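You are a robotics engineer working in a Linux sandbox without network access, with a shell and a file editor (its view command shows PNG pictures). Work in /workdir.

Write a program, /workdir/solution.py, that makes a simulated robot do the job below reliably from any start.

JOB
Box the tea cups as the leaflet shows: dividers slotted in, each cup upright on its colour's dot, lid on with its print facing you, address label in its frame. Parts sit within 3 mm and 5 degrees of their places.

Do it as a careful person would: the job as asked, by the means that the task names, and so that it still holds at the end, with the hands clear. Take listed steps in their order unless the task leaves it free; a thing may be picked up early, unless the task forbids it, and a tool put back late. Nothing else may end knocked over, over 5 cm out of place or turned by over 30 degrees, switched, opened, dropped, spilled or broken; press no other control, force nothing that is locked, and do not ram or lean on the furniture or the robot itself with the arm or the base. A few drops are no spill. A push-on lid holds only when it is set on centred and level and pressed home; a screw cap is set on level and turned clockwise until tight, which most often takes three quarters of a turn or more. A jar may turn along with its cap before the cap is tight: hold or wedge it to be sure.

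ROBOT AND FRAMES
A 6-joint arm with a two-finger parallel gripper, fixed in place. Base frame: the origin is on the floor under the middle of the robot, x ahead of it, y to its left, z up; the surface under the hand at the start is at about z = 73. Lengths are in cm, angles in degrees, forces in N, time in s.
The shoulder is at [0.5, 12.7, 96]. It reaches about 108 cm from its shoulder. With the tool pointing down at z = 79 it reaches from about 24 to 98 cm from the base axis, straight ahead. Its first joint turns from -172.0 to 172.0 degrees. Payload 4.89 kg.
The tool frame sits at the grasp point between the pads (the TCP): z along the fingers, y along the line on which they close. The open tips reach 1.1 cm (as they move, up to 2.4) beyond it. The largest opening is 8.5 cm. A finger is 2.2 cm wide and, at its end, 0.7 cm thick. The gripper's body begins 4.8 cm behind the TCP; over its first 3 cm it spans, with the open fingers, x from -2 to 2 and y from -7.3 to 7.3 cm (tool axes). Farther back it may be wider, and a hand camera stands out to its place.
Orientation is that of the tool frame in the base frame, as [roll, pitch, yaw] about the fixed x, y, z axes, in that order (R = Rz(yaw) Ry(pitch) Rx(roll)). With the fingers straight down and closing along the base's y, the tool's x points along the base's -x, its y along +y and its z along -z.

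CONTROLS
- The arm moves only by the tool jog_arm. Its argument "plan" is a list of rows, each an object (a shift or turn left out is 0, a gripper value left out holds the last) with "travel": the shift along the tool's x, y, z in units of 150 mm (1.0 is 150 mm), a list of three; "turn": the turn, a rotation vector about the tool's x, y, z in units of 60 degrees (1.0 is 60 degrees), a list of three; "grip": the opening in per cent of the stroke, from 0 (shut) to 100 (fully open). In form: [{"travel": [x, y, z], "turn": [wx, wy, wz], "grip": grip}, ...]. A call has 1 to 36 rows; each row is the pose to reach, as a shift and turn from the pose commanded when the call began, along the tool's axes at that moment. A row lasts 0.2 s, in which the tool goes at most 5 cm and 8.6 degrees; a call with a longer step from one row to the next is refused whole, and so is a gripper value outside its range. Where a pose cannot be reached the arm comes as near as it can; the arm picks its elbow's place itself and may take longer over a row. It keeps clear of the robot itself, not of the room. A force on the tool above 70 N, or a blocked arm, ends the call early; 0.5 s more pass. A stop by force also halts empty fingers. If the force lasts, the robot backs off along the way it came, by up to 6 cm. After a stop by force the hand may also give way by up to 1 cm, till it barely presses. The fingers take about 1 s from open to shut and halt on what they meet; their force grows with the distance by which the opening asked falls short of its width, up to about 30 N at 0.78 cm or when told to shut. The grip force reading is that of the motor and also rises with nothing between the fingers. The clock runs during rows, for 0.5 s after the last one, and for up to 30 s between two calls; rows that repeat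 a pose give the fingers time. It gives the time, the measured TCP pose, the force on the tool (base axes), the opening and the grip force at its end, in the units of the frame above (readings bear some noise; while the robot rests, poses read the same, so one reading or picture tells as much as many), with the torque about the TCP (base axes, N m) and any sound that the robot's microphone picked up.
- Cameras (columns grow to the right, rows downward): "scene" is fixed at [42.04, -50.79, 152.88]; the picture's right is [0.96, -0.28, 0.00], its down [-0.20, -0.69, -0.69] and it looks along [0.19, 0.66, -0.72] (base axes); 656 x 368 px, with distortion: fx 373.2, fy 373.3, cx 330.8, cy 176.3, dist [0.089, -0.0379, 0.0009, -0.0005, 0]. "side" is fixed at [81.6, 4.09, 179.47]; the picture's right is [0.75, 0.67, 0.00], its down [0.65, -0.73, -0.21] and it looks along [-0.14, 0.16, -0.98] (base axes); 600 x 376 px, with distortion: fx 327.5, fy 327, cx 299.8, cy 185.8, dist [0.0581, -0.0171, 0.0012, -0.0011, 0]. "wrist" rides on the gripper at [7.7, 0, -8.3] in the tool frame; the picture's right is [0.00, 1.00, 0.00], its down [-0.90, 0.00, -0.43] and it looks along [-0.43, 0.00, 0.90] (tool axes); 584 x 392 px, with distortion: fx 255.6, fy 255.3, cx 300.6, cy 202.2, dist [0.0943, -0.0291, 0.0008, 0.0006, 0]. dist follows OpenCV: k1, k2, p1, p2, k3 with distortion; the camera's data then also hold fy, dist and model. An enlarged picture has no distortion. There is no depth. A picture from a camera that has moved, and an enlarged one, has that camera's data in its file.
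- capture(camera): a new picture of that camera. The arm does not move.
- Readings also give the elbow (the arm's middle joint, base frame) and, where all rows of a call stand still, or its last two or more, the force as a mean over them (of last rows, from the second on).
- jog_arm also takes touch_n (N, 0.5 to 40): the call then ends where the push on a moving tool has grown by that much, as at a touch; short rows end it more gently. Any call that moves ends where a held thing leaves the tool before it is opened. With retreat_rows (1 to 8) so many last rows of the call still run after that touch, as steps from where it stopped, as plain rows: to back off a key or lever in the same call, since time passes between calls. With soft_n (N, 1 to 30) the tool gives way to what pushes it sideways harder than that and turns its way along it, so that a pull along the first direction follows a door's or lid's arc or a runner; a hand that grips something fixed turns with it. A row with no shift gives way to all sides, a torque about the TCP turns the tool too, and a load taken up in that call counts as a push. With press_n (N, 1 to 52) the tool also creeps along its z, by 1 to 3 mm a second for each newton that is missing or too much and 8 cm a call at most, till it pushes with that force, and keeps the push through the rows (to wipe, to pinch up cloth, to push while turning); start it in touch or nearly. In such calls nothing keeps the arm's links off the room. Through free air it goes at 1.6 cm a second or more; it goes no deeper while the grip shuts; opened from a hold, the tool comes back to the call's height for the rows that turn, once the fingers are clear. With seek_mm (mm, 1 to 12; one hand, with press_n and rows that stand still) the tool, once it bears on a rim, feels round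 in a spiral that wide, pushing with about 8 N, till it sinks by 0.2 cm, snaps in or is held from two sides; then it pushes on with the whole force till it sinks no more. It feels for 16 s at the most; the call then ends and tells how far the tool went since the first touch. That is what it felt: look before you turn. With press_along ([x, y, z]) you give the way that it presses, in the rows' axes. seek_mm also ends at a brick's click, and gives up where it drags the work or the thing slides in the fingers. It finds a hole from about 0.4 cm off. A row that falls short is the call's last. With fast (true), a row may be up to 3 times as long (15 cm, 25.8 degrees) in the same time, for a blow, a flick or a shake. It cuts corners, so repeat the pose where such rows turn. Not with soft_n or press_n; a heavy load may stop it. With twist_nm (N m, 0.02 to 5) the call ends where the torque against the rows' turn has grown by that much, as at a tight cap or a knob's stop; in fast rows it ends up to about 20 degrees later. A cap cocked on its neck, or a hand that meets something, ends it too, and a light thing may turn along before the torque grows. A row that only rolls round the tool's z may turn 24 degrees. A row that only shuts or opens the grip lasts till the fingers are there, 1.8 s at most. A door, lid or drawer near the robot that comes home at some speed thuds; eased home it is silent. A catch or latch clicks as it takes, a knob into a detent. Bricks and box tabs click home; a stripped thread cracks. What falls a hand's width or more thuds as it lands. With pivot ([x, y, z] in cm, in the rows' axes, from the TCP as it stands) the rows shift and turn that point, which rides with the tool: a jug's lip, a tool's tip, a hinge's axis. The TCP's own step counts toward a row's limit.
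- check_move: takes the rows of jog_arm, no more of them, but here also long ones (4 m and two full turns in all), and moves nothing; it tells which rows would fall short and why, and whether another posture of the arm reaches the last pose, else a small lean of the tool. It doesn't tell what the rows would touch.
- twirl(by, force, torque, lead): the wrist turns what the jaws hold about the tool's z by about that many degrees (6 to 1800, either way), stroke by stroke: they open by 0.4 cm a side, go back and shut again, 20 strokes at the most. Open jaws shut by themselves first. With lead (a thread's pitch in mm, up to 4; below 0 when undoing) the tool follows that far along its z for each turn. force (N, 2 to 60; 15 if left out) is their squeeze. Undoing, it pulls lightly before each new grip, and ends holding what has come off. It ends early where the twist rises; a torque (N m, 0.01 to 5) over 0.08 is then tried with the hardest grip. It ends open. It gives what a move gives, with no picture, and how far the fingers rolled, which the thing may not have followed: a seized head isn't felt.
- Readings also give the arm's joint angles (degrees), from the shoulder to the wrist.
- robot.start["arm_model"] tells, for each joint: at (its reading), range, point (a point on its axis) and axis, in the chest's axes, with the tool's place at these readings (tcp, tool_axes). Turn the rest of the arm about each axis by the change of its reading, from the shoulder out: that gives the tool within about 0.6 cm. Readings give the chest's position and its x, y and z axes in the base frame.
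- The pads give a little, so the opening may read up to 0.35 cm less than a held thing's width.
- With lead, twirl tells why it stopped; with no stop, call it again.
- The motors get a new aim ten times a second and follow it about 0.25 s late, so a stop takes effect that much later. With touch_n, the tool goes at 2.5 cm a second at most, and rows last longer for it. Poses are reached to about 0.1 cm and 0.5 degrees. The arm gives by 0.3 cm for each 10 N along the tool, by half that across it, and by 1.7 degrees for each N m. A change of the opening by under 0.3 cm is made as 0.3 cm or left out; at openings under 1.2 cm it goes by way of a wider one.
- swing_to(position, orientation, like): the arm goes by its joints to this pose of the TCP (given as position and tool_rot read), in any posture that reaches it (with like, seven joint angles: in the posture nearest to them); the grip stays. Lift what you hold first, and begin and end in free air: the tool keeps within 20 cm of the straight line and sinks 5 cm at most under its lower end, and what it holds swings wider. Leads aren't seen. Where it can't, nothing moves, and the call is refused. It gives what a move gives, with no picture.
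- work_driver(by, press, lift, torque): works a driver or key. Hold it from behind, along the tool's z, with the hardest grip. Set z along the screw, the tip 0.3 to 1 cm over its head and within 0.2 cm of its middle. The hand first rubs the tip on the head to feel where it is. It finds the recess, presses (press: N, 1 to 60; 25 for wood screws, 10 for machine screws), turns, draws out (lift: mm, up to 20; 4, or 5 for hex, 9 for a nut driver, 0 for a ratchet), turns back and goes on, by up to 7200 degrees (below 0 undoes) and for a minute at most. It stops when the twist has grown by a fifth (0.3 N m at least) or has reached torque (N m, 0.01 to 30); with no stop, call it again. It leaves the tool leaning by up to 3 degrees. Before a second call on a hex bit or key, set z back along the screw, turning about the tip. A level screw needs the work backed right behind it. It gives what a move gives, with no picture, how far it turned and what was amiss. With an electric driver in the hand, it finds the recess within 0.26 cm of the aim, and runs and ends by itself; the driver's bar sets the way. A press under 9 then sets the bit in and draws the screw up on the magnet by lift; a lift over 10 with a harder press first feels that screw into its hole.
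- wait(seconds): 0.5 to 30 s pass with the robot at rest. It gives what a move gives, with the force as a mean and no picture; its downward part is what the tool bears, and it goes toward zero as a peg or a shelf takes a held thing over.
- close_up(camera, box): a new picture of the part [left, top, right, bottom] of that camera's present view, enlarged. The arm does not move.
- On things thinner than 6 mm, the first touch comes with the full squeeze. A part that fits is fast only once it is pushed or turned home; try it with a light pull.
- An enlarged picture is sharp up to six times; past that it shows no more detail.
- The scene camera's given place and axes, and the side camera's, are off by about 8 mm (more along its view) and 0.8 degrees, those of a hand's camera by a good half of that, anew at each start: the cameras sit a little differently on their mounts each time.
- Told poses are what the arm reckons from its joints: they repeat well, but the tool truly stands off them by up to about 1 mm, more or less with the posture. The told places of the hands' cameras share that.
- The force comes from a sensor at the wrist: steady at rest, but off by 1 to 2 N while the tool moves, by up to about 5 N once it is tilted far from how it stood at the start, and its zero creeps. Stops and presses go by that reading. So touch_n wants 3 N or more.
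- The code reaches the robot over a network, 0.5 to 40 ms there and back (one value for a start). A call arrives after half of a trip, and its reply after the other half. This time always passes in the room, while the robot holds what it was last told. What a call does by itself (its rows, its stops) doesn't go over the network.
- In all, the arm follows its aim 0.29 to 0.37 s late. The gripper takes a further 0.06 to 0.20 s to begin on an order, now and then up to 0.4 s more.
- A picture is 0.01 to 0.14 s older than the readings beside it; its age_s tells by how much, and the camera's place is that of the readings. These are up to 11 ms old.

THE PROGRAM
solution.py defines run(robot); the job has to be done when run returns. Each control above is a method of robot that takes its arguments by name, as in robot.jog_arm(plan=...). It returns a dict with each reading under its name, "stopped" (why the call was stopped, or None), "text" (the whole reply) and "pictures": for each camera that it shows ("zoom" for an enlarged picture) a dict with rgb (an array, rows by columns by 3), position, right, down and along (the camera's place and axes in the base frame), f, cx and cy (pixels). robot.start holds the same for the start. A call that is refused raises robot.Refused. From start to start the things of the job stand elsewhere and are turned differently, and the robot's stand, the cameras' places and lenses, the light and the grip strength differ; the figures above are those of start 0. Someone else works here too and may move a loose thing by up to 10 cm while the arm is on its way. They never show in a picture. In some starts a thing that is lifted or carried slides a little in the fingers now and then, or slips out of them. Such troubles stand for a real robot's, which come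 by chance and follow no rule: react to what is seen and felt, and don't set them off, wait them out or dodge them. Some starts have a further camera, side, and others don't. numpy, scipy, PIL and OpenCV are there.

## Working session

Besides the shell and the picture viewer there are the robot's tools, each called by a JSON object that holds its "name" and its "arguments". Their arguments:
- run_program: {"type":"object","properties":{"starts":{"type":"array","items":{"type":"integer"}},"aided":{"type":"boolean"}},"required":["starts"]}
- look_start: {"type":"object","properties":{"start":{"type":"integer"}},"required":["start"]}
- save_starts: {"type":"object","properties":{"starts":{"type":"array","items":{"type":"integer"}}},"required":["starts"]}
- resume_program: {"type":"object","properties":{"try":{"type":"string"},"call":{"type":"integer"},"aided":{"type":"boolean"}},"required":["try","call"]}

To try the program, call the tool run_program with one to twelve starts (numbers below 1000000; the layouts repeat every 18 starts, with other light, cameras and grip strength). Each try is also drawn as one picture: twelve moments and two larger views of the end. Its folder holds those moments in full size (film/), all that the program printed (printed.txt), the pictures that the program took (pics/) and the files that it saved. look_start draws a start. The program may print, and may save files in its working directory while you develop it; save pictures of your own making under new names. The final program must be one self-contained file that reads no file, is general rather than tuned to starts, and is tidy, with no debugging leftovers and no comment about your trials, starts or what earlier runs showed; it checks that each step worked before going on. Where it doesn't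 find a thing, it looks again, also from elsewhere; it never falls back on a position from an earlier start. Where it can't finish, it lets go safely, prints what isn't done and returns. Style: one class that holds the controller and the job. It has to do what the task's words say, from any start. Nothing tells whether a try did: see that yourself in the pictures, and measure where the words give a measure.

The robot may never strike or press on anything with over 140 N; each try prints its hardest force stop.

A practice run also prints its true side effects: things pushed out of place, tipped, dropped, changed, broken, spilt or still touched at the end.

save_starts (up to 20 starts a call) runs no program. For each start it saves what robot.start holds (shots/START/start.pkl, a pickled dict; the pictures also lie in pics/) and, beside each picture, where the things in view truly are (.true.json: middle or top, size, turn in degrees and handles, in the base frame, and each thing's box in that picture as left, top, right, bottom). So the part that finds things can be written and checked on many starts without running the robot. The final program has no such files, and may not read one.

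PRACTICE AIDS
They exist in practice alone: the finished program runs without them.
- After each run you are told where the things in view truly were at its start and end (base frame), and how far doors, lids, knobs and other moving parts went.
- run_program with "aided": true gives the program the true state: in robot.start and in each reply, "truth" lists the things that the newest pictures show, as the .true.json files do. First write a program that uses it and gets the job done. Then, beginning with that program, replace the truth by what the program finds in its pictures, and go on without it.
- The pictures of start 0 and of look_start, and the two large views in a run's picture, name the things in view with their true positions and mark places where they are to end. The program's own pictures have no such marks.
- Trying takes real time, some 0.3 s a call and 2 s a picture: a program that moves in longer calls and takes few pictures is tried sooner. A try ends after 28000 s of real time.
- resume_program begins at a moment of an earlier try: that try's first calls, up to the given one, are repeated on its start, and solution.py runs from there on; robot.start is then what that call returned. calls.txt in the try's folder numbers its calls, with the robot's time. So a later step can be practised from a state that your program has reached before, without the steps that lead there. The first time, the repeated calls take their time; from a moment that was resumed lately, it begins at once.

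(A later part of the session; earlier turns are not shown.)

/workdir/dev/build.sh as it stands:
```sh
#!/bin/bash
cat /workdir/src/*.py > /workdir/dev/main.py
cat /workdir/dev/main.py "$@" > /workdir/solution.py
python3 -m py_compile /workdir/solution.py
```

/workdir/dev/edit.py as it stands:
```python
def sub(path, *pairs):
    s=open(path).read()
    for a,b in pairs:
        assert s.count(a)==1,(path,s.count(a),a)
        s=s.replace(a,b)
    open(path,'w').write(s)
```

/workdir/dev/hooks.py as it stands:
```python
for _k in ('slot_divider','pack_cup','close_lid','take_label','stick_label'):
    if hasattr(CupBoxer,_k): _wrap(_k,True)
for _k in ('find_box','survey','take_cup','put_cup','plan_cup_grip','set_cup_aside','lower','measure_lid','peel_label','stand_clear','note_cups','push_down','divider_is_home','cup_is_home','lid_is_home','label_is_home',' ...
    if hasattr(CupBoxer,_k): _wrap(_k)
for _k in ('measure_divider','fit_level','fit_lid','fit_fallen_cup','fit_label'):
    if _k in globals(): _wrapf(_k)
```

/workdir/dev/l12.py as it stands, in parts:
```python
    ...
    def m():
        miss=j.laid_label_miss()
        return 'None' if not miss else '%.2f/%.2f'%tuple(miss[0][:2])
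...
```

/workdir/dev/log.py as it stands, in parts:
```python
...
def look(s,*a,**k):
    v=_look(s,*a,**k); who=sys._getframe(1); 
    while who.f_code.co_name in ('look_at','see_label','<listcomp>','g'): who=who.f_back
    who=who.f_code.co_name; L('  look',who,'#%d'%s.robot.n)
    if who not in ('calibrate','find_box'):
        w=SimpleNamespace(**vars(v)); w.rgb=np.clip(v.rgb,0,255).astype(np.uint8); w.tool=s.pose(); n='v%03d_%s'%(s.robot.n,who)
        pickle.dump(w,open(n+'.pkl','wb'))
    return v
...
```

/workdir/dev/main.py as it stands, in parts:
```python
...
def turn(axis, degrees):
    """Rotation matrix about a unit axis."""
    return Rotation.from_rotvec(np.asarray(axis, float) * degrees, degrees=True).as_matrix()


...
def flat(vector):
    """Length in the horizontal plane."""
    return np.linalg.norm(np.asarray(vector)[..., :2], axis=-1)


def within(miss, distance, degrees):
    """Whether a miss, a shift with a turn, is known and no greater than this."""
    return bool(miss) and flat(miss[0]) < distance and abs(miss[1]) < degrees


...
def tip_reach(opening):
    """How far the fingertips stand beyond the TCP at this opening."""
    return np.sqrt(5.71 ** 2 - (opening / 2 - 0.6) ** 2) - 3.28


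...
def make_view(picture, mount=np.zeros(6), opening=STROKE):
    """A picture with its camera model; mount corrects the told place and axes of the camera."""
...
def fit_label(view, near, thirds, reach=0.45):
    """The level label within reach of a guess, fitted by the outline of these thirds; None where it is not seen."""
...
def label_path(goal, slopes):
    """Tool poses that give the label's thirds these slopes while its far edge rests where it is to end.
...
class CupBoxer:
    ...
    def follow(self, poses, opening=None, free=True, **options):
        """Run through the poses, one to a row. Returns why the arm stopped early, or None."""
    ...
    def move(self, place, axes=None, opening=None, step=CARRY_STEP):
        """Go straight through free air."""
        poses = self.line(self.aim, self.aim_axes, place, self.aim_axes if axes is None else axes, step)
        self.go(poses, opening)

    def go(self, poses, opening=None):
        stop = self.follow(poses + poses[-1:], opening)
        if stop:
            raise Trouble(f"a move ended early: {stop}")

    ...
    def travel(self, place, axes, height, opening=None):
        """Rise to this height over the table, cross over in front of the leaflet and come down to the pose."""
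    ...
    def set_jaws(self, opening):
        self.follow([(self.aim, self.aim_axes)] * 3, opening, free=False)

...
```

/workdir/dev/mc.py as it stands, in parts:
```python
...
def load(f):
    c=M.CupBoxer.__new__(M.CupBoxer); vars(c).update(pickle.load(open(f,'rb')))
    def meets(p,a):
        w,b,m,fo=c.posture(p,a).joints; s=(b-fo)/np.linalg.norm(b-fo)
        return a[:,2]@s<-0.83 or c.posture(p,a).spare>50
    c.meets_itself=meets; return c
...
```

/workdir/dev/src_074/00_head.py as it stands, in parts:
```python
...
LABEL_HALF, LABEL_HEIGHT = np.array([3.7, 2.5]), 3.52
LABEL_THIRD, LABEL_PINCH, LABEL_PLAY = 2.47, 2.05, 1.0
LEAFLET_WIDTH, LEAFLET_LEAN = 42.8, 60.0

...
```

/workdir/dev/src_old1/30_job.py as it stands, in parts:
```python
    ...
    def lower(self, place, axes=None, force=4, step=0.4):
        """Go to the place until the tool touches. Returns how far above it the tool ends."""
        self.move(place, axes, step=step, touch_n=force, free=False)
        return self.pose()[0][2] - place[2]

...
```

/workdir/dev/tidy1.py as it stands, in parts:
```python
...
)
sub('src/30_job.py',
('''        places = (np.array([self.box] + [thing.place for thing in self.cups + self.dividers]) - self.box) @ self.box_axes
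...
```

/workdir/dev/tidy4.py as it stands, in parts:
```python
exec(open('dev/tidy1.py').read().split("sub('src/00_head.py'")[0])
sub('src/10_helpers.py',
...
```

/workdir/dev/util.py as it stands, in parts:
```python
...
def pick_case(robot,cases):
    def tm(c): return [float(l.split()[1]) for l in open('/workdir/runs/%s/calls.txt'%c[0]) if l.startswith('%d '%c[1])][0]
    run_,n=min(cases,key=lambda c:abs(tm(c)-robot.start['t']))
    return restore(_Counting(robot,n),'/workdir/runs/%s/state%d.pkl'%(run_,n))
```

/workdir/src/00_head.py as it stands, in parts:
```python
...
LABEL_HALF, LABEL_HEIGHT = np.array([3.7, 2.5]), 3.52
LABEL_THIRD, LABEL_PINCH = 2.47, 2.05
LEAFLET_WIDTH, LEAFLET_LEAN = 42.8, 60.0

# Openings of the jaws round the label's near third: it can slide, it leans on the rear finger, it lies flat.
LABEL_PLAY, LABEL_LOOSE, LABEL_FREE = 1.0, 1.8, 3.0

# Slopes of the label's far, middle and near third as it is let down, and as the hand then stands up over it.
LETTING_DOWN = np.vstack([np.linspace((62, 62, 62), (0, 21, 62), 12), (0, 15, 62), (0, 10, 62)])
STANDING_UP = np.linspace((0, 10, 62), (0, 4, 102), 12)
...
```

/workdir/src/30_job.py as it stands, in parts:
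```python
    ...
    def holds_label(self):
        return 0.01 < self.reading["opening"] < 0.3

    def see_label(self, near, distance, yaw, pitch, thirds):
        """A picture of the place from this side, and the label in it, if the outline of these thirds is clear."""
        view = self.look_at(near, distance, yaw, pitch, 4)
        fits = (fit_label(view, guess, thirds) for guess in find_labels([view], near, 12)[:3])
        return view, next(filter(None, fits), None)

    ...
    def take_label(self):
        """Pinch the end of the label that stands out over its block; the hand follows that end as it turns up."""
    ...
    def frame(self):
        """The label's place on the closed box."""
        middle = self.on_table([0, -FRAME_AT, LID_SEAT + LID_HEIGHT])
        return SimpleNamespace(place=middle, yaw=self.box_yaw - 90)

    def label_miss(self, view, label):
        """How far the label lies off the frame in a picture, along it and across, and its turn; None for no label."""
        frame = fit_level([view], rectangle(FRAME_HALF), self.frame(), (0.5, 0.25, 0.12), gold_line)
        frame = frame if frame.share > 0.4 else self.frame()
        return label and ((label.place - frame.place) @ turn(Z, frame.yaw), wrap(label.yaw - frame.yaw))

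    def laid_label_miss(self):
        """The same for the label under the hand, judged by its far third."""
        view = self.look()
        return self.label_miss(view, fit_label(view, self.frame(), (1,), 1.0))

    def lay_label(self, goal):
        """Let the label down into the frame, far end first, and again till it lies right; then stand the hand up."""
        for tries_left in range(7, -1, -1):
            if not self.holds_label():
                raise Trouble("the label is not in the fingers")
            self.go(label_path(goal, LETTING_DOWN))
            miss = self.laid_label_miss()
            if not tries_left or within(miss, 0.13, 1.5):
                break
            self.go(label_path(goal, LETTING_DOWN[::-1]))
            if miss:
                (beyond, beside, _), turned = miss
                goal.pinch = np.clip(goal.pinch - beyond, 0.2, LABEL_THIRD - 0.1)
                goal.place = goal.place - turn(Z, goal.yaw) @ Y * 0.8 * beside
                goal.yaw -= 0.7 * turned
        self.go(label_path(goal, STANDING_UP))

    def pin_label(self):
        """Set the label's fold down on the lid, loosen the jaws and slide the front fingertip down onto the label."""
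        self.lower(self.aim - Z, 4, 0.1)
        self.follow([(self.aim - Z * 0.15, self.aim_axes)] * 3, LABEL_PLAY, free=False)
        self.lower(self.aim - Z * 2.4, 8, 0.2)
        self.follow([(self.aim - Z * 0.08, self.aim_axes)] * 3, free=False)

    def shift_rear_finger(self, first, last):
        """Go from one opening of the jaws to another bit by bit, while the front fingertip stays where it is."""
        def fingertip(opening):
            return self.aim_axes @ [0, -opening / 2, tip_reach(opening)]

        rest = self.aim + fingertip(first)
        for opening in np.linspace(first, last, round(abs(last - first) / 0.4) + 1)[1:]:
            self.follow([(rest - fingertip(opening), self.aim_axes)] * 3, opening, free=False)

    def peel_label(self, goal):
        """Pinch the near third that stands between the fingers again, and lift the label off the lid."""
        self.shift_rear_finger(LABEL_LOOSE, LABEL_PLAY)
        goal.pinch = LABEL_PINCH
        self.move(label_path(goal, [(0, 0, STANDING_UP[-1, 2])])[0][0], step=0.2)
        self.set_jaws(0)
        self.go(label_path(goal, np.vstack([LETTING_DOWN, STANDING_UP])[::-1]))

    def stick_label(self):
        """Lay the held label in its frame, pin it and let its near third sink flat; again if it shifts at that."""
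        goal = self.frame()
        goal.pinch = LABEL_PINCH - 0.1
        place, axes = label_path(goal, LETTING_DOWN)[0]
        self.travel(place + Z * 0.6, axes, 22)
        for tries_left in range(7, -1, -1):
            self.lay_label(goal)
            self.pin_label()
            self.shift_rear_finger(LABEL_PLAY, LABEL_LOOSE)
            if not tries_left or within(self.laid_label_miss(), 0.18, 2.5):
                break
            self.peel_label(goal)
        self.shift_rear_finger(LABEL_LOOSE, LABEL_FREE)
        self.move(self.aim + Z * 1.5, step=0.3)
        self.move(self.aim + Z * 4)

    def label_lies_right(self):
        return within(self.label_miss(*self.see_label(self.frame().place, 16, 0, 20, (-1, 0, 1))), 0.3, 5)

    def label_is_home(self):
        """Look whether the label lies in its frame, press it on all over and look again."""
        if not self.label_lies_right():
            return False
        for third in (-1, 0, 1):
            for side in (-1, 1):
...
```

```bash
cd /workdir && ls runs/083_start187/film; python3 - <<'E'
import cv2,numpy as np,pickle,glob,sys
sys.path.insert(0,'dev')
d='runs/083_start187/'
ex=[cv2.resize(pickle.load(open(d+'v%d_laid_label_miss.pkl'%n,'rb')).rgb[120:,110:480,::-1],None,fx=2.2,fy=2.2,interpolation=cv2.INTER_CUBIC) for n in (505,508,510,512)]
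cv2.imwrite('v/m.png',np.vstack([np.hstack(ex[:2]),np.hstack(ex[2:])]))
E
grep -n "#50[0-9]" runs/083_start187/log.txt | grep -v "look\|label_miss" | cut -c1-200
```

```text
00_0s.png
01_24s.png
02_83s.png
03_111s.png
04_179s.png
05_225s.png
06_333s.png
07_412s.png
08_573s.png
09_707s.png
10_922s.png
11_1008s.png
537:> lower [72.64, 14.19, 83.13] 4 0.10 #500
538:    #501 t 993.4 10 {'touch_n': 4} [72.64, 14.19, 83.76] [168.1, 0.1, -179.5] F [0.5, 0.5, -0.9] M [0.01, 0.02, 0.01] o 0.03 13.8 stopped in row 7: the force on the tool changed by as much as was 
540:    #502 t 994.7 3  [72.65, 14.19, 83.71] [168.1, 0.1, -179.5] F [-0.25, -0.29, -0.18] M [0.03, -0.05, 0.02] o 0.99 0.4 
541:> lower [72.64, 14.19, 81.21] 8 0.20 #502
542:    #503 t 996.2 13 {'touch_n': 8} [72.72, 14.15, 83.59] [168.1, 0.1, -179.5] F [0.3, -0.3, 0.6] M [-0.01, 0.07, 0.02] o 0.99 0.4 stopped in row 5: the force on the tool changed by as much as was 
544:    #504 t 997.5 3  [72.67, 14.18, 83.58] [168.2, 0.1, -179.5] F [0.19, -1.66, 2.12] M [-0.05, 0.01, 0.02] o 1.05 0.2 
551:    #506 t 998.8 3  [72.63, 14.41, 83.64] [168.3, 0.1, -179.5] F [0.21, -2.02, 3.01] M [-0.03, 0.01, 0.02] o 1.47 1.4 
552:    #507 t 1000.1 3  [72.66, 14.57, 83.67] [168.1, -0.2, -179.5] F [-0.42, -1.52, 2.51] M [-0.01, -0.05, 0.01] o 1.8 0.8 
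559:    #509 t 1001.5 3  [72.66, 14.79, 83.68] [168.2, -0.2, -179.5] F [-0.26, -0.86, 2.95] M [-0.04, 0.04, 0.02] o 2.25 0.3 
```

View /workdir/v/m.png

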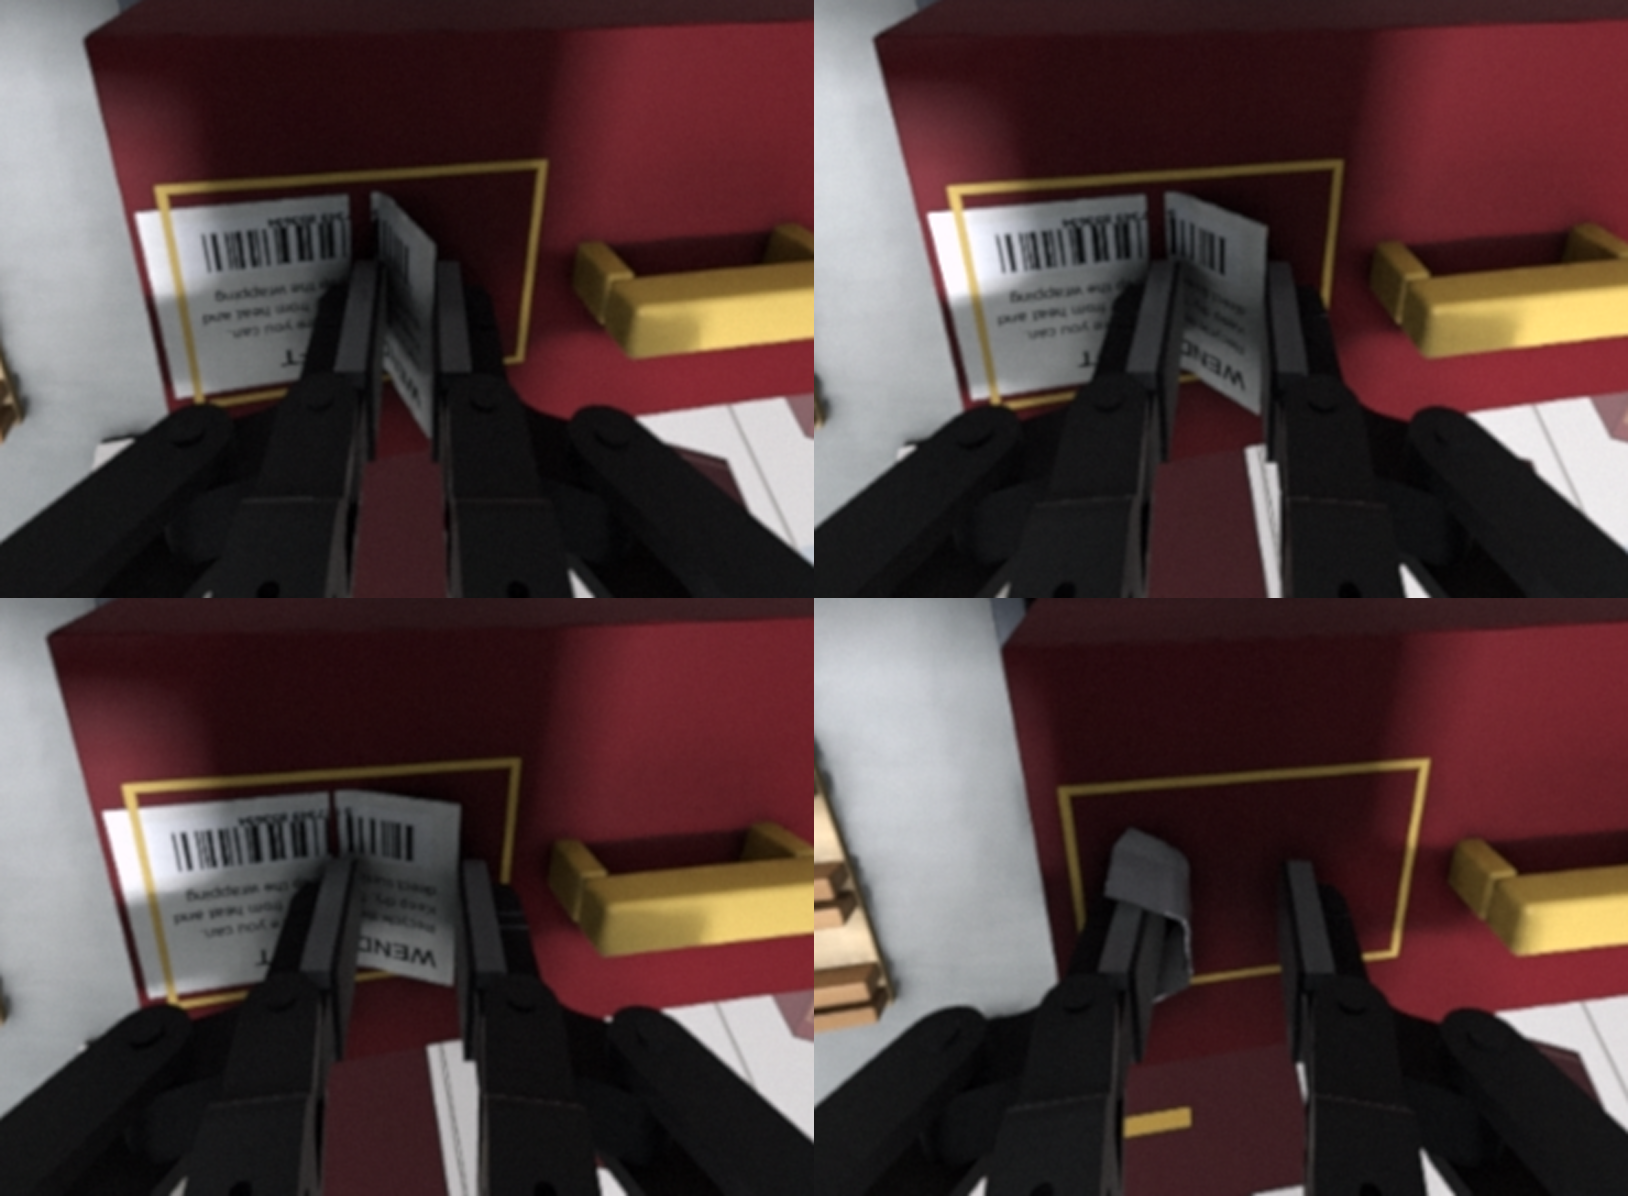

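```bash
cd /workdir && python3 - <<'E'
s=open('src/30_job.py').read()
a=s.index('    def shift_rear_finger'); b=s.index('    def label_lies_right')
s=s[:a]+'''    def peel_label(self, goal):
        """Pinch the near third that stands between the fingers again, and lift the label off the lid."""
        goal.pinch = LABEL_PINCH
        self.move(label_path(goal, [(0, 0, STANDING_UP[-1, 2])])[0][0], step=0.2)
        self.set_jaws(0)
        self.go(label_path(goal, np.vstack([LETTING_DOWN, STANDING_UP])[::-1]))

    def leave_label(self):
        """Open the jaws bit by bit with the front fingertip resting on the label, till the near third sinks flat."""
        def fingertip(opening):
            return self.aim_axes @ [0, -opening / 2, tip_reach(opening)]

        rest = self.aim + fingertip(LABEL_PLAY)
        for opening in np.arange(LABEL_PLAY + 0.4, 3.1, 0.4):
            self.follow([(rest - fingertip(opening), self.aim_axes)] * 3, opening, free=False)
        self.move(self.aim + Z * 1.5, step=0.3)
        self.move(self.aim + Z * 4)

    def stick_label(self):
        """Lay the held label in its frame and press it on with the front fingertip; again if it shifts under that."""
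        goal = self.frame()
        goal.pinch = LABEL_PINCH - 0.1
        place, axes = label_path(goal, LETTING_DOWN)[0]
        self.travel(place + Z * 0.6, axes, 22)
        for tries_left in range(7, -1, -1):
            self.lay_label(goal)
            self.pin_label()
            if not tries_left or within(self.laid_label_miss(), 0.2, 2.5):
                break
            self.peel_label(goal)
        self.leave_label()

'''+s[b:]
open('src/30_job.py','w').write(s)
import sys; sys.path.insert(0,'dev')
from edit import sub
sub('src/00_head.py',('LABEL_THIRD, LABEL_PINCH = 2.47, 2.05\n','LABEL_THIRD, LABEL_PINCH, LABEL_PLAY = 2.47, 2.05, 1.0\n'),
('''# Openings of the jaws round the label's near third: it can slide, it leans on the rear finger, it lies flat.
LABEL_PLAY, LABEL_LOOSE, LABEL_FREE = 1.0, 1.8, 3.0

''',''))
E
cat > dev/l12.py <<'E'
CASES=[('074_start212',374),('060_start187',298),('060_start167',345),('060_start157',310),('060_start171',371)]
def run(robot):
    j=pick_case(robot,CASES)
    def m():
        miss=j.laid_label_miss()
        return 'None' if not miss else '%.2f/%.2f'%tuple(miss[0][:2])
    def F(): return 'z%.2f F%.1f'%(j.reading['position'][2],j.reading.get('mean force',j.reading['ft_force'])[2])
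    if not j.holds_label(): j.take_label()
    goal = j.frame(); goal.pinch = LABEL_PINCH - 0.1
    place, axes = label_path(goal, LETTING_DOWN)[0]
    j.travel(place + Z * 0.6, axes, 22)
    for k in range(14):
        j.lay_label(goal); out=[m()]
        j.lower(j.aim - Z, 4, 0.1); out+=['| touch',F(),m()]
        j.follow([(j.aim - Z * 0.15, j.aim_axes)] * 3, LABEL_PLAY, free=False); out+=['| open',F(),m()]
        j.lower(j.aim - Z * 2.4, 8, 0.2); out+=['| pin',F(),m()]
        j.follow([(j.aim - Z * 0.08, j.aim_axes)] * 3, free=False); out+=['| settle',F(),m()]
        j.follow([(j.aim, j.aim_axes)] * 6, free=False); out+=[m()]
        print(*out)
        if k<13: j.peel_label(goal)
    j.leave_label()
    print(j.label_miss(*j.see_label(j.frame().place, 16, 0, 20, (-1, 0, 1))))
E
dev/build.sh dev/log.py dev/util.py dev/l12.py
```

```text
(no output)
```

{"name": "resume_program", "arguments": {"try": "060_start171", "call": 371}}

```text
start 171: the program crashed; ended at 1006 s after 129 calls; force stops 0; side effects: cb label is still touched; picture: runs/084_start171/film.png
truly, at the start (base frame, cm): long divider middle [55.0, 23.0, 75.5], turned -90.0 degrees; short divider middle [67.5, -7.0, 75.5], turned -90.0 degrees; short divider middle [72.0, -7.0, 75.5], turned -90.0 degrees; short divider middle [76.5, -7.0, 75.5], turned -90.0 degrees; short divider middle [81.0, -7.0, 75.5], turned -90.0 degrees; blue tea cup middle [60.3, 38.1, 76.1], turned -29.0 degrees; green tea cup middle [70.0, 45.4, 76.1], turned -101.0 degrees; yellow tea cup middle [50.2, 51.5, 76.1], turned -130.0 degrees; red tea cup middle [48.7, 42.9, 76.1], turned 105.0 degrees; white tea cup middle [78.1, 48.7, 76.1], turned 99.0 degrees; yellow tea cup middle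 [78.5, 39.0, 76.1], turned 132.0 degrees; red tea cup middle [64.3, 55.8, 76.1], turned 40.0 degrees; white tea cup middle [94.4, 47.0, 76.1], turned 145.0 degrees; blue tea cup middle [61.7, 28.9, 76.1], turned -38.0 degrees; green tea cup middle [62.8, 47.0, 76.1], turned 101.0 degrees; gift box lid middle [56.1, -6.4, 77.8], turned -94.0 degrees
truly, at the end (base frame, cm): gift box lid middle [72.6, 17.3, 79.8], turned -90.0 degrees; white address label middle [72.6, 6.0, 84.9], turned -90.0 degrees; gift box middle [72.6, 17.1, 75.6], turned -90.0 degrees; cup set leaflet middle [93.8, 17.9, 86.3], turned -88.0 degrees; grooved post middle [53.5, -29.0, 79.5], turned -90.0 degrees
0.13/0.00 | touch z83.69 F0.1 0.13/-0.06 | open z83.57 F1.6 0.14/-0.06 | pin z83.57 F1.5 0.14/-0.06 | settle z83.57 F2.8 0.14/-0.05 0.14/-0.05
0.15/-0.07 | touch z83.76 F-0.4 0.15/-0.07 | open z83.63 F0.5 0.14/-0.07 | pin z83.59 F1.3 0.14/-0.07 | settle z83.59 F2.3 0.15/-0.06 0.14/-0.06
0.18/-0.03 | touch z83.82 F-0.2 0.18/-0.02 | open z83.65 F0.0 0.19/-0.03 | pin z83.59 F1.1 0.18/-0.03 | settle z83.60 F2.3 0.19/-0.04 0.19/-0.03
0.18/-0.17 | touch z84.45 F-0.8 0.16/-0.17 | open z84.30 F-0.1 0.17/-0.16 | pin z83.58 F1.4 0.17/-0.17 | settle z83.58 F2.3 0.17/-0.17 0.17/-0.17
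0.19/-0.15 | touch z83.83 F-1.0 0.19/-0.15 | open z83.69 F0.7 0.19/-0.14 | pin z83.58 F0.9 0.20/-0.15 | settle z83.58 F2.1 0.20/-0.15 0.20/-0.15
0.21/-0.02 | touch z83.86 F-0.2 0.21/-0.01 | open z83.75 F0.1 0.21/-0.01 | pin z83.60 F0.9 0.23/-0.02 | settle z83.56 F2.1 0.24/-0.02 0.23/-0.02
!! peel_label #500 a move ended early: stopped in row 27: the held thing left the tool; the commanded pose is now the measured one
Traceback (most recent call last):
  File "solution.py", line 1686, in run
    if k<13: j.peel_label(goal)
             ~~~~~~~~~~~~^^^^^^
  File "solution.py", line 1604, in g
    try: out=f(s,*a,**k)
             ~^^^^^^^^^^
  File "solution.py", line 1476, in peel_label
    self.go(label_path(goal, np.vstack([LETTING_DOWN, STANDING_UP])[::-1]))
    ~~~~~~~^^^^^^^^^^^^^^^^^^^^^^^^^^^^^^^^^^^^^^^^^^^^^^^^^^^^^^^^^^^^^^^^
  File "solution.py", line 857, in go
    raise Trouble(f"a move ended early: {stop}")
<run_path>.Trouble: a move ended early: stopped in row 27: the held thing left the tool; the commanded pose is now the measured one
```

{"name": "resume_program", "arguments": {"try": "060_start187", "call": 298}}

```text
start 187: the program ran to its end; ended at 1074 s after 271 calls; force stops 0; side effects: none; picture: runs/085_start187/film.png
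truly, at the start (base frame, cm): long divider middle [55.0, 28.0, 75.5], turned -90.0 degrees; short divider middle [67.5, -2.0, 75.5], turned -90.0 degrees; short divider middle [72.0, -2.0, 75.5], turned -90.0 degrees; short divider middle [76.5, -2.0, 75.5], turned -90.0 degrees; short divider middle [81.0, -2.0, 75.5], turned -90.0 degrees; blue tea cup middle [82.2, 56.8, 76.1], turned 22.0 degrees; green tea cup middle [60.6, 35.5, 76.1], turned 102.0 degrees; yellow tea cup middle [61.7, 43.3, 76.1], turned 162.0 degrees; red tea cup middle [55.0, 55.6, 76.1], turned 135.0 degrees; white tea cup middle [69.4, 42.1, 76.1], turned -147.0 degrees; yellow tea cup middle [76.9, 42.1, 76.1], turned 113.0 degrees; red tea cup middle [63.7, 52.0, 76.1], turned -65.0 degrees; white tea cup middle [72.9, 50.2, 76.1], turned 74.0 degrees; blue tea cup middle [73.6, 58.0, 76.1], turned -132.0 degrees; green tea cup middle [60.8, 24.9, 76.1], turned 120.0 degrees; gift box lid middle [56.9, -4.0, 77.8], turned 87.0 degrees
truly, at the end (base frame, cm): gift box lid middle [72.4, 22.2, 79.0], turned -90.0 degrees; white address label middle [72.5, 13.6, 81.0], turned -89.0 degrees; gift box middle [72.5, 22.1, 75.6], turned -90.0 degrees; cup set leaflet middle [94.0, 24.6, 86.3], turned -91.0 degrees; grooved post middle [53.5, -24.0, 79.5], turned -90.0 degrees
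0.09/-0.11 | touch z83.86 F-0.5 0.09/-0.11 | open z83.75 F0.6 0.08/-0.11 | pin z83.58 F0.9 0.09/-0.12 | settle z83.58 F2.5 0.09/-0.12 0.09/-0.12
0.14/-0.13 | touch z83.86 F0.0 0.13/-0.14 | open z83.73 F0.1 0.13/-0.14 | pin z83.59 F1.5 0.13/-0.13 | settle z83.59 F2.5 0.13/-0.13 0.13/-0.13
0.17/-0.02 | touch z83.87 F-0.8 0.15/-0.01 | open z83.69 F0.5 0.16/-0.02 | pin z83.57 F1.1 0.15/-0.01 | settle z83.57 F2.3 0.15/-0.01 0.15/-0.01
0.21/0.03 | touch z83.84 F-0.3 0.21/0.03 | open z83.71 F0.0 0.21/0.03 | pin z83.59 F0.8 0.22/0.03 | settle z83.59 F2.4 0.22/0.02 0.22/0.02
0.22/0.02 | touch z83.82 F0.0 0.21/0.02 | open z83.67 F-0.0 0.22/0.02 | pin z83.59 F1.1 0.21/0.02 | settle z83.59 F2.5 0.21/0.02 0.22/0.02
0.02/0.06 | touch z83.46 F0.4 0.04/-0.00 | open z83.50 F4.7 0.18/-0.00 | pin z83.51 F3.1 0.18/-0.00 | settle z83.53 F4.4 0.18/0.00 0.18/0.00
0.15/0.01 | touch z83.79 F-0.6 0.15/0.01 | open z83.65 F0.5 0.21/-0.01 | pin z83.60 F1.1 0.21/-0.01 | settle z83.57 F2.2 0.20/-0.00 0.21/-0.01
0.11/-0.02 | touch z83.88 F0.1 0.13/-0.01 | open z83.73 F0.2 0.14/-0.02 | pin z83.59 F1.3 0.12/-0.01 | settle z83.58 F2.3 0.12/-0.01 0.13/-0.01
0.12/-0.01 | touch z83.47 F0.4 0.10/-0.01 | open z83.47 F3.2 0.18/-0.01 | pin z83.50 F2.3 0.18/-0.01 | settle z83.50 F4.0 0.18/-0.01 0.18/-0.01
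0.19/-0.01 | touch z83.72 F-0.4 0.19/-0.01 | open z83.60 F0.5 0.18/-0.01 | pin z83.60 F1.0 0.18/-0.01 | settle z83.60 F2.1 0.18/-0.01 0.17/-0.01
0.18/-0.09 | touch z83.82 F-0.1 0.18/-0.09 | open z83.67 F-0.2 0.18/-0.09 | pin z83.61 F0.7 0.18/-0.09 | settle z83.60 F1.8 0.18/-0.09 0.19/-0.10
0.17/0.02 | touch z83.46 F0.9 0.17/0.03 | open z83.45 F4.1 0.19/0.03 | pin z83.45 F2.2 0.19/0.03 | settle z83.53 F4.1 0.26/0.02 0.26/0.02
0.17/0.03 | touch z83.58 F-0.7 0.17/0.02 | open z83.58 F2.2 0.13/0.03 | pin z83.57 F1.6 0.13/0.03 | settle z83.57 F2.3 0.12/0.03 0.12/0.03
0.23/0.02 | touch z83.89 F-0.4 0.24/0.02 | open z83.78 F-0.1 0.19/0.02 | pin z83.58 F1.2 0.18/0.01 | settle z83.57 F2.2 0.18/0.01 0.18/0.01
(array([0.14917912, 0.04509791, 0.        ]), np.float64(0.6849725547792787))
```

```bash
cd /workdir && tail -8 runs/084_start171/log.txt | cut -c1-220; cat > dev/l12.py <<'E'
CASES=[('074_start212',374),('060_start187',298),('060_start167',345),('060_start157',310),('060_start171',371)]
def run(robot):
    j=pick_case(robot,CASES)
    def m(view):
        miss=j.label_miss(view, fit_label(view, j.frame(), (1,), 1.0))
        return 'None' if not miss else '%.2f'%miss[0][0]
    def F(): return 'z%.2f F%.1f'%(j.reading['position'][2],j.reading.get('mean force',j.reading['ft_force'])[2])
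    def shot(): return make_view(j.robot.capture(camera="wrist")["pictures"]["wrist"], j.mount, j.reading["opening"])
    def pause(): j.follow([(j.aim, j.aim_axes)] * 5, free=False)
    if not j.holds_label(): j.take_label()
    goal = j.frame(); goal.pinch = LABEL_PINCH - 0.1
    place, axes = label_path(goal, LETTING_DOWN)[0]
    j.travel(place + Z * 0.6, axes, 22)
    N=24
    for k in range(N):
        v='AB'[k%2]
        j.lay_label(goal); out=[v,shot()]
        j.lower(j.aim - Z, 4, 0.1); out+=['| touch',F(),shot()]
        if v=='B': pause()
        j.follow([(j.aim - Z * 0.15, j.aim_axes)] * 3, LABEL_PLAY, free=False); out+=['| open',F(),shot()]
        if v=='B': pause()
        j.lower(j.aim - Z * 2.4, 8, 0.2); out+=['| pin',F(),shot()]
        if v=='B': pause()
        j.follow([(j.aim - Z * 0.08, j.aim_axes)] * 3, free=False); out+=['| settle',F(),shot()]
        for o in out:
            if not isinstance(o,str): o.rgb/=j.balance
        print(*[o if isinstance(o,str) else m(o) for o in out])
        try:
            if k<N-1: j.peel_label(goal)
        except Trouble: return
    j.leave_label()
    print(j.label_miss(*j.see_label(j.frame().place, 16, 0, 20, (-1, 0, 1))))
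E
dev/build.sh dev/log.py dev/util.py dev/l12.py
```

```text
> label_miss view {place=[72.49, 8.52, 81.07] yaw=-89.76 share=1.00} #497
  = fit_level {place=[72.51, 8.76, 81.07] yaw=-89.92 share=0.96}
< label_miss [[0.23, -0.02, 0.0] 0.16]
> peel_label {place=[72.49, 8.58, 81.07] yaw=-89.61 pinch=1.92} #497
    #498 t 998.9 3  [72.45, 9.37, 83.77] [168.0, -0.1, -179.7] F [0.2, 0.0, -0.6] M [0.0, -0.02, 0.0] o 1.01 0.2 
    #499 t 1000.6 3  [72.45, 9.26, 83.79] [168.2, -0.1, -179.8] F [0.14, -2.08, -0.55] M [-0.1, -0.05, -0.03] o 0.04 13.4 
    #500 t 1006.4 27  [72.5, 8.64, 87.91] [-152.0, 0.3, -179.7] F [0.3, 0.8, -0.9] M [-0.21, 0.05, -0.01] o 0.04 13.6 stopped in row 27: the held thing left the tool; the commanded pose is now the measured one
!! peel_label a move ended early: stopped in row 27: the held thing left the tool; the commanded pose is now the measured one
```

{"name": "resume_program", "arguments": {"try": "060_start187", "call": 298}}

```text
start 187: the program ran to its end; ended at 1629 s after 549 calls; force stops 0; side effects: none; picture: runs/086_start187/film.png
truly, at the start (base frame, cm): long divider middle [55.0, 28.0, 75.5], turned -90.0 degrees; short divider middle [67.5, -2.0, 75.5], turned -90.0 degrees; short divider middle [72.0, -2.0, 75.5], turned -90.0 degrees; short divider middle [76.5, -2.0, 75.5], turned -90.0 degrees; short divider middle [81.0, -2.0, 75.5], turned -90.0 degrees; blue tea cup middle [82.2, 56.8, 76.1], turned 22.0 degrees; green tea cup middle [60.6, 35.5, 76.1], turned 102.0 degrees; yellow tea cup middle [61.7, 43.3, 76.1], turned 162.0 degrees; red tea cup middle [55.0, 55.6, 76.1], turned 135.0 degrees; white tea cup middle [69.4, 42.1, 76.1], turned -147.0 degrees; yellow tea cup middle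 [76.9, 42.1, 76.1], turned 113.0 degrees; red tea cup middle [63.7, 52.0, 76.1], turned -65.0 degrees; white tea cup middle [72.9, 50.2, 76.1], turned 74.0 degrees; blue tea cup middle [73.6, 58.0, 76.1], turned -132.0 degrees; green tea cup middle [60.8, 24.9, 76.1], turned 120.0 degrees; gift box lid middle [56.9, -4.0, 77.8], turned 87.0 degrees
truly, at the end (base frame, cm): gift box lid middle [72.5, 22.2, 79.0], turned -90.0 degrees; white address label middle [72.3, 13.6, 81.0], turned -91.0 degrees; gift box middle [72.5, 22.1, 75.6], turned -90.0 degrees; cup set leaflet middle [94.0, 24.6, 86.3], turned -91.0 degrees; grooved post middle [53.5, -24.0, 79.5], turned -90.0 degrees
n z83.69 F-0.0 0.01 | pin z83.60 F1.2 0.01 | settle z83.60 F2.3 0.01
A 0.16 | touch z83.87 F-0.1 0.17 | open z83.72 F-0.3 0.20 | pin z83.59 F1.2 0.21 | settle z83.58 F2.5 0.21
B 0.21 | touch z83.94 F-0.6 0.20 | open z83.82 F-0.2 0.21 | pin z83.59 F0.4 0.20 | settle z83.60 F1.6 0.20
A 0.17 | touch z83.81 F-0.5 0.16 | open z83.67 F-0.4 0.17 | pin z83.60 F0.6 0.16 | settle z83.59 F2.3 0.16
B 0.01 | touch z83.85 F0.2 0.00 | open z83.72 F0.0 0.01 | pin z83.58 F1.3 0.01 | settle z83.58 F2.2 0.01
A 0.13 | touch z83.96 F-0.2 0.14 | open z83.76 F-0.0 -0.38 | pin z83.58 F1.1 -0.38 | settle z83.58 F2.4 -0.38
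B 0.09 | touch z83.89 F-0.3 0.08 | open z83.78 F-0.2 0.09 | pin z83.59 F0.9 0.08 | settle z83.59 F2.2 0.08
A 0.15 | touch z83.81 F-0.7 0.15 | open z83.73 F-0.1 0.14 | pin z83.63 F0.7 0.15 | settle z83.63 F2.0 0.15
B 0.15 | touch z83.86 F-0.2 0.37 | open z83.60 F-0.3 0.24 | pin z83.58 F0.8 0.23 | settle z83.58 F2.1 0.24
A 0.05 | touch z83.84 F-0.5 0.04 | open z83.66 F0.8 0.07 | pin z83.56 F1.4 0.13 | settle z83.54 F3.7 0.55
B 0.26 | touch z83.81 F-0.3 0.27 | open z83.66 F0.3 0.26 | pin z83.58 F2.0 0.26 | settle z83.56 F2.3 0.26
A 0.11 | touch z83.88 F0.0 0.11 | open z83.76 F-0.4 0.11 | pin z83.61 F1.0 0.11 | settle z83.61 F2.0 0.12
B 0.19 | touch z83.95 F-0.4 0.19 | open z83.78 F0.7 0.19 | pin z83.57 F1.6 0.21 | settle z83.57 F2.2 0.21
A 0.20 | touch z83.82 F-0.2 0.19 | open z83.66 F-0.1 0.73 | pin z83.60 F0.7 0.71 | settle z83.59 F2.3 0.75
B 0.00 | touch z83.83 F-0.5 -0.00 | open z83.75 F1.2 0.01 | pin z83.58 F0.9 0.01 | settle z83.58 F2.0 0.01
A 0.14 | touch z83.89 F-1.0 0.13 | open z83.73 F-0.3 0.13 | pin z83.60 F0.4 0.13 | settle z83.60 F2.0 0.13
B 0.19 | touch z83.84 F-0.4 0.19 | open z83.72 F-0.3 0.22 | pin z83.58 F0.8 0.22 | settle z83.57 F2.2 0.22
A 0.17 | touch z83.48 F-0.5 0.19 | open z83.50 F2.1 0.22 | pin z83.50 F1.8 0.22 | settle z83.51 F2.8 0.22
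B 0.14 | touch z83.66 F-0.6 0.14 | open z83.59 F0.9 0.14 | pin z83.58 F1.2 0.14 | settle z83.59 F2.2 0.14
A 0.08 | touch z83.97 F-0.4 0.07 | open z83.81 F-0.5 0.08 | pin z83.58 F0.7 0.07 | settle z83.58 F2.0 0.07
B 0.20 | touch z84.02 F-0.5 0.32 | open z83.85 F-0.6 0.24 | pin z83.58 F0.8 0.24 | settle z83.57 F1.9 0.24
A 0.21 | touch z84.07 F-2.2 0.64 | open z83.93 F-0.4 0.75 | pin z83.60 F0.5 0.73 | settle z83.58 F1.8 0.74
B 0.20 | touch z83.87 F-0.9 0.20 | open z83.75 F-0.4 0.21 | pin z83.59 F1.0 0.19 | settle z83.59 F1.8 0.19
(array([ 0.16297761, -0.13368326,  0.        ]), np.float64(-0.4063965255252242))
```

{"name": "resume_program", "arguments": {"try": "060_start171", "call": 371}}

```text
start 171: the program ran to its end; ended at 1489 s after 441 calls; force stops 0; side effects: none; picture: runs/087_start171/film.png
truly, at the start (base frame, cm): long divider middle [55.0, 23.0, 75.5], turned -90.0 degrees; short divider middle [67.5, -7.0, 75.5], turned -90.0 degrees; short divider middle [72.0, -7.0, 75.5], turned -90.0 degrees; short divider middle [76.5, -7.0, 75.5], turned -90.0 degrees; short divider middle [81.0, -7.0, 75.5], turned -90.0 degrees; blue tea cup middle [60.3, 38.1, 76.1], turned -29.0 degrees; green tea cup middle [70.0, 45.4, 76.1], turned -101.0 degrees; yellow tea cup middle [50.2, 51.5, 76.1], turned -130.0 degrees; red tea cup middle [48.7, 42.9, 76.1], turned 105.0 degrees; white tea cup middle [78.1, 48.7, 76.1], turned 99.0 degrees; yellow tea cup middle [78.5, 39.0, 76.1], turned 132.0 degrees; red tea cup middle [64.3, 55.8, 76.1], turned 40.0 degrees; white tea cup middle [94.4, 47.0, 76.1], turned 145.0 degrees; blue tea cup middle [61.7, 28.9, 76.1], turned -38.0 degrees; green tea cup middle [62.8, 47.0, 76.1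], turned 101.0 degrees; gift box lid middle [56.1, -6.4, 77.8], turned -94.0 degrees
truly, at the end (base frame, cm): gift box lid middle [72.6, 17.1, 79.0], turned -90.0 degrees; white address label middle [72.5, 8.6, 81.1], turned -89.0 degrees; gift box middle [72.6, 17.1, 75.6], turned -90.0 degrees; cup set leaflet middle [93.8, 17.9, 86.3], turned -88.0 degrees; grooved post middle [53.5, -29.0, 79.5], turned -90.0 degrees
.10 | open z83.69 F0.0 0.10 | pin z83.57 F1.1 0.09 | settle z83.57 F2.4 0.09
A 0.19 | touch z83.88 F-0.6 0.18 | open z83.70 F-0.1 0.19 | pin z83.59 F6.1 0.20 | settle z83.59 F2.3 0.21
B 0.17 | touch z83.49 F0.1 0.17 | open z83.49 F3.0 0.11 | pin z83.51 F2.4 0.11 | settle z83.54 F4.8 0.11
A 0.12 | touch z83.75 F-0.4 0.12 | open z83.60 F-0.0 0.12 | pin z83.58 F1.1 0.12 | settle z83.58 F2.2 0.12
B 0.13 | touch z83.86 F-0.1 0.13 | open z83.72 F0.9 0.12 | pin z83.57 F0.9 0.12 | settle z83.57 F2.2 0.12
A 0.14 | touch z83.85 F-0.4 0.14 | open z83.68 F0.1 0.14 | pin z83.59 F1.1 0.14 | settle z83.59 F2.5 0.15
B 0.18 | touch z83.85 F-0.4 0.17 | open z83.71 F0.0 -0.29 | pin z83.58 F1.1 -0.28 | settle z83.58 F2.4 -0.29
A 0.08 | touch z83.90 F-0.4 0.08 | open z83.75 F-0.1 0.07 | pin z83.60 F1.1 0.07 | settle z83.59 F2.3 0.08
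B -0.04 | touch z83.80 F0.1 -0.04 | open z83.64 F0.1 -0.04 | pin z83.59 F1.2 -0.05 | settle z83.59 F2.5 -0.05
A 0.09 | touch z83.90 F-0.3 0.08 | open z83.75 F0.0 0.09 | pin z83.60 F0.7 0.09 | settle z83.57 F2.2 0.09
B 0.09 | touch z83.79 F-0.2 0.09 | open z83.64 F-0.2 0.10 | pin z83.57 F0.9 0.10 | settle z83.57 F2.2 0.11
A 0.17 | touch z83.91 F-0.6 0.17 | open z83.73 F0.1 0.17 | pin z83.58 F1.2 0.16 | settle z83.58 F2.5 0.16
B 0.16 | touch z83.85 F0.1 0.17 | open z83.69 F-0.2 0.19 | pin z83.56 F0.6 0.19 | settle z83.56 F2.1 0.19
A 0.16 | touch z83.79 F-0.1 0.16 | open z83.68 F0.9 0.17 | pin z83.58 F1.3 0.17 | settle z83.58 F2.4 0.17
B 0.14 | touch z83.87 F-0.3 0.14 | open z83.75 F-0.3 0.13 | pin z83.59 F0.7 0.14 | settle z83.57 F2.3 0.13
A 0.12 | touch z83.87 F0.3 0.13 | open z83.75 F0.5 0.16 | pin z83.58 F1.2 0.16 | settle z83.58 F2.2 0.16
B 0.14 | touch z83.80 F0.1 0.13 | open z83.66 F0.4 0.09 | pin z83.58 F0.8 0.08 | settle z83.59 F2.1 0.09
A 0.18 | touch z83.80 F-0.5 0.18 | open z83.72 F0.3 0.20 | pin z83.61 F1.3 0.21 | settle z83.58 F1.9 0.20
B 0.15 | touch z83.48 F0.5 0.14 | open z83.54 F5.1 0.17 | pin z83.55 F1.7 0.17 | settle z83.56 F2.8 0.23
A 0.03 | touch z83.56 F-0.3 0.07 | open z83.58 F3.0 0.24 | pin z83.56 F1.5 0.24 | settle z83.58 F2.6 0.60
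B 0.13 | touch z83.91 F-0.4 0.13 | open z83.74 F-0.2 0.13 | pin z83.59 F1.0 0.13 | settle z83.60 F2.4 0.13
A 0.15 | touch z83.83 F-0.4 0.14 | open z83.70 F-0.1 0.14 | pin z83.58 F0.5 0.14 | settle z83.58 F2.8 0.13
B 0.14 | touch z83.83 F-0.2 0.16 | open z83.69 F0.1 0.17 | pin z83.61 F1.3 0.17 | settle z83.60 F1.9 0.17
(array([ 0.12603244, -0.09043367,  0.        ]), np.float64(0.7085495475934067))
```

```bash
cd /workdir && python3 - <<'E'
import sys; sys.path.insert(0,'dev')
from edit import sub
sub('src/30_job.py',
('''        """Set the label's fold down on the lid, loosen the jaws and slide the front fingertip down onto the label."""
        self.lower(self.aim - Z, 4, 0.1)
        self.follow([(self.aim - Z * 0.15, self.aim_axes)] * 3, LABEL_PLAY, free=False)
        self.lower(self.aim - Z * 2.4, 8, 0.2)
        self.follow([(self.aim - Z * 0.08, self.aim_axes)] * 3, free=False)
''','''        """Set the label's fold down on the lid, loosen the jaws and slide the front fingertip down onto the label.

        The label is given time to come to rest after each touch.
        """
        for depth, force, step, further, opening in ((1.0, 4, 0.1, 0.15, LABEL_PLAY), (2.4, 8, 0.2, 0.08, None)):
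            self.lower(self.aim - Z * depth, force, step)
            self.robot.wait(seconds=2)
            self.follow([(self.aim - Z * further, self.aim_axes)] * 3, opening, free=False)
            self.robot.wait(seconds=2)
'''),
('''    def laid_label_miss(self):
        """The same for the label under the hand, judged by its far third."""
        view = self.look()
        return self.label_miss(view, fit_label(view, self.frame(), (1,), 1.0))
''','''    def laid_label_miss(self, creep=0.0):
        """The same for the label under the hand, judged by its far third, once it has crept that much forward."""
        view = self.look()
        miss = self.label_miss(view, fit_label(view, self.frame(), (1,), 1.0))
        return miss and (miss[0] + X * creep, miss[1])
'''),
('''            miss = self.laid_label_miss()
''','''            miss = self.laid_label_miss(LABEL_CREEP)
'''),
('''        goal.pinch = LABEL_PINCH - 0.1
''','''        goal.pinch = LABEL_PINCH - 0.1
        goal.place -= turn(Z, goal.yaw) @ X * LABEL_CREEP
'''),
("within(self.laid_label_miss(), 0.2, 2.5)","within(self.laid_label_miss(), 0.22, 2.5)"))
sub('src/00_head.py',('LABEL_THIRD, LABEL_PINCH, LABEL_PLAY = 2.47, 2.05, 1.0\n','LABEL_THIRD, LABEL_PINCH, LABEL_PLAY, LABEL_CREEP = 2.47, 2.05, 1.0, 0.06\n'))
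E
cat > dev/l12.py <<'E'
CASES=[('074_start212',374),('060_start187',298),('060_start167',345),('060_start157',310),('060_start171',371)]
def run(robot):
    j=pick_case(robot,CASES)
    def m():
        miss=j.laid_label_miss()
        return 'None' if not miss else '%.2f/%.2f'%tuple(miss[0][:2])
    if not j.holds_label(): j.take_label()
    goal = j.frame(); goal.pinch = LABEL_PINCH - 0.1; goal.place -= turn(Z, goal.yaw) @ X * LABEL_CREEP
    place, axes = label_path(goal, LETTING_DOWN)[0]
    j.travel(place + Z * 0.6, axes, 22)
    N=20
    for k in range(N):
        n=j.robot.n; j.lay_label(goal); n=(j.robot.n-n)//3
        j.pin_label(); print(n,m(),end=' | ')
        try:
            if k<N-1: j.peel_label(goal)
        except Trouble: return
    j.leave_label()
    print(j.label_miss(*j.see_label(j.frame().place, 16, 0, 20, (-1, 0, 1))))
E
dev/build.sh dev/log.py dev/util.py dev/l12.py
```

```text
(no output)
```

{"name": "resume_program", "arguments": {"try": "060_start187", "call": 298}}

```text
start 187: the program ran to its end; ended at 1469 s after 369 calls; force stops 0; side effects: none; picture: runs/088_start187/film.png
truly, at the start (base frame, cm): long divider middle [55.0, 28.0, 75.5], turned -90.0 degrees; short divider middle [67.5, -2.0, 75.5], turned -90.0 degrees; short divider middle [72.0, -2.0, 75.5], turned -90.0 degrees; short divider middle [76.5, -2.0, 75.5], turned -90.0 degrees; short divider middle [81.0, -2.0, 75.5], turned -90.0 degrees; blue tea cup middle [82.2, 56.8, 76.1], turned 22.0 degrees; green tea cup middle [60.6, 35.5, 76.1], turned 102.0 degrees; yellow tea cup middle [61.7, 43.3, 76.1], turned 162.0 degrees; red tea cup middle [55.0, 55.6, 76.1], turned 135.0 degrees; white tea cup middle [69.4, 42.1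, 76.1], turned -147.0 degrees; yellow tea cup middle [76.9, 42.1, 76.1], turned 113.0 degrees; red tea cup middle [63.7, 52.0, 76.1], turned -65.0 degrees; white tea cup middle [72.9, 50.2, 76.1], turned 74.0 degrees; blue tea cup middle [73.6, 58.0, 76.1], turned -132.0 degrees; green tea cup middle [60.8, 24.9, 76.1], turned 120.0 degrees; gift box lid middle [56.9, -4.0, 77.8], turned 87.0 degrees
truly, at the end (base frame, cm): gift box lid middle [72.4, 22.2, 79.0], turned -90.0 degrees; white address label middle [72.4, 12.9, 81.0], turned -89.0 degrees; gift box middle [72.5, 22.1, 75.6], turned -90.0 degrees; cup set leaflet middle [94.0, 24.6, 86.3], turned -91.0 degrees; grooved post middle [53.5, -24.0, 79.5], turned -90.0 degrees
2 0.01/-0.15 | 2 0.04/-0.04 | 1 0.13/-0.05 | 4 0.17/0.05 | 2 0.09/-0.08 | 1 0.20/-0.13 | 2 0.10/-0.00 | 2 0.15/-0.04 | 3 -0.01/-0.06 | 1 0.17/-0.06 | 1 0.11/-0.05 | 2 0.10/-0.08 | 2 0.15/-0.03 | 2 0.07/-0.11 | 2 0.73/-0.07 | 2 0.10/-0.08 | 2 0.11/-0.08 | 1 0.04/-0.03 | 1 0.14/-0.03 | 2 0.67/-0.14 | (array([ 0.86476102, -0.06317737,  0.        ]), np.float64(0.7593006721771189))
```

{"name": "resume_program", "arguments": {"try": "074_start212", "call": 374}}

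```text
start 212: the program ran to its end; ended at 1658 s after 382 calls; force stops 0; side effects: none; picture: runs/089_start212/film.png
truly, at the start (base frame, cm): long divider middle [65.0, 28.0, 75.5], turned -90.0 degrees; short divider middle [77.5, -2.0, 75.5], turned -90.0 degrees; short divider middle [82.0, -2.0, 75.5], turned -90.0 degrees; short divider middle [86.5, -2.0, 75.5], turned -90.0 degrees; short divider middle [91.0, -2.0, 75.5], turned -90.0 degrees; blue tea cup middle [82.9, 59.6, 76.1], turned 71.0 degrees; green tea cup middle [92.9, 51.8, 76.1], turned 72.0 degrees; yellow tea cup middle [60.2, 58.3, 76.1], turned 29.0 degrees; red tea cup middle [69.8, 42.7, 76.1], turned -111.0 degrees; white tea cup middle [59.8, 48.8, 76.1], turned 95.0 degrees; yellow tea cup middle [85.9, 43.6, 76.1], turned -96.0 degrees; red tea cup middle [57.4, 33.2, 76.1], turned -65.0 degrees; white tea cup middle [69.8, 53.0, 76.1], turned 10.0 degrees; blue tea cup middle [81.5, 50.3, 76.1], turned 78.0 degrees; green tea cup middle [77.2, 39.3, 76.1], turned 17.0 degrees; gift box lid middle [63.2, -5.1, 77.8], turned -88.0 degrees
truly, at the end (base frame, cm): gift box lid middle [82.6, 22.1, 79.0], turned -90.0 degrees; white address label middle [82.6, 13.7, 81.0], turned -90.0 degrees; gift box middle [82.6, 22.1, 75.6], turned -90.0 degrees; cup set leaflet middle [104.1, 20.8, 86.3], turned -87.0 degrees; grooved post middle [63.5, -24.0, 79.5], turned -90.0 degrees
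2 -0.05/0.00 | 2 -0.00/0.01 | 2 0.01/-0.08 | 1 -0.05/-0.07 | 1 0.13/0.08 | 7 0.06/-0.13 | 2 0.05/-0.12 | 1 -0.37/-0.17 | 1 -0.00/-0.14 | 1 0.56/-0.07 | 3 0.08/-0.03 | 7 0.15/-0.25 | 2 0.05/-0.15 | 2 0.06/-0.07 | 3 0.32/-0.10 | 1 0.05/-0.16 | 2 0.08/-0.06 | 1 0.58/-0.22 | 2 0.06/-0.02 | 2 0.04/-0.03 | (array([ 0.00471197, -0.00481409,  0.        ]), np.float64(-0.10876178877879283))
```

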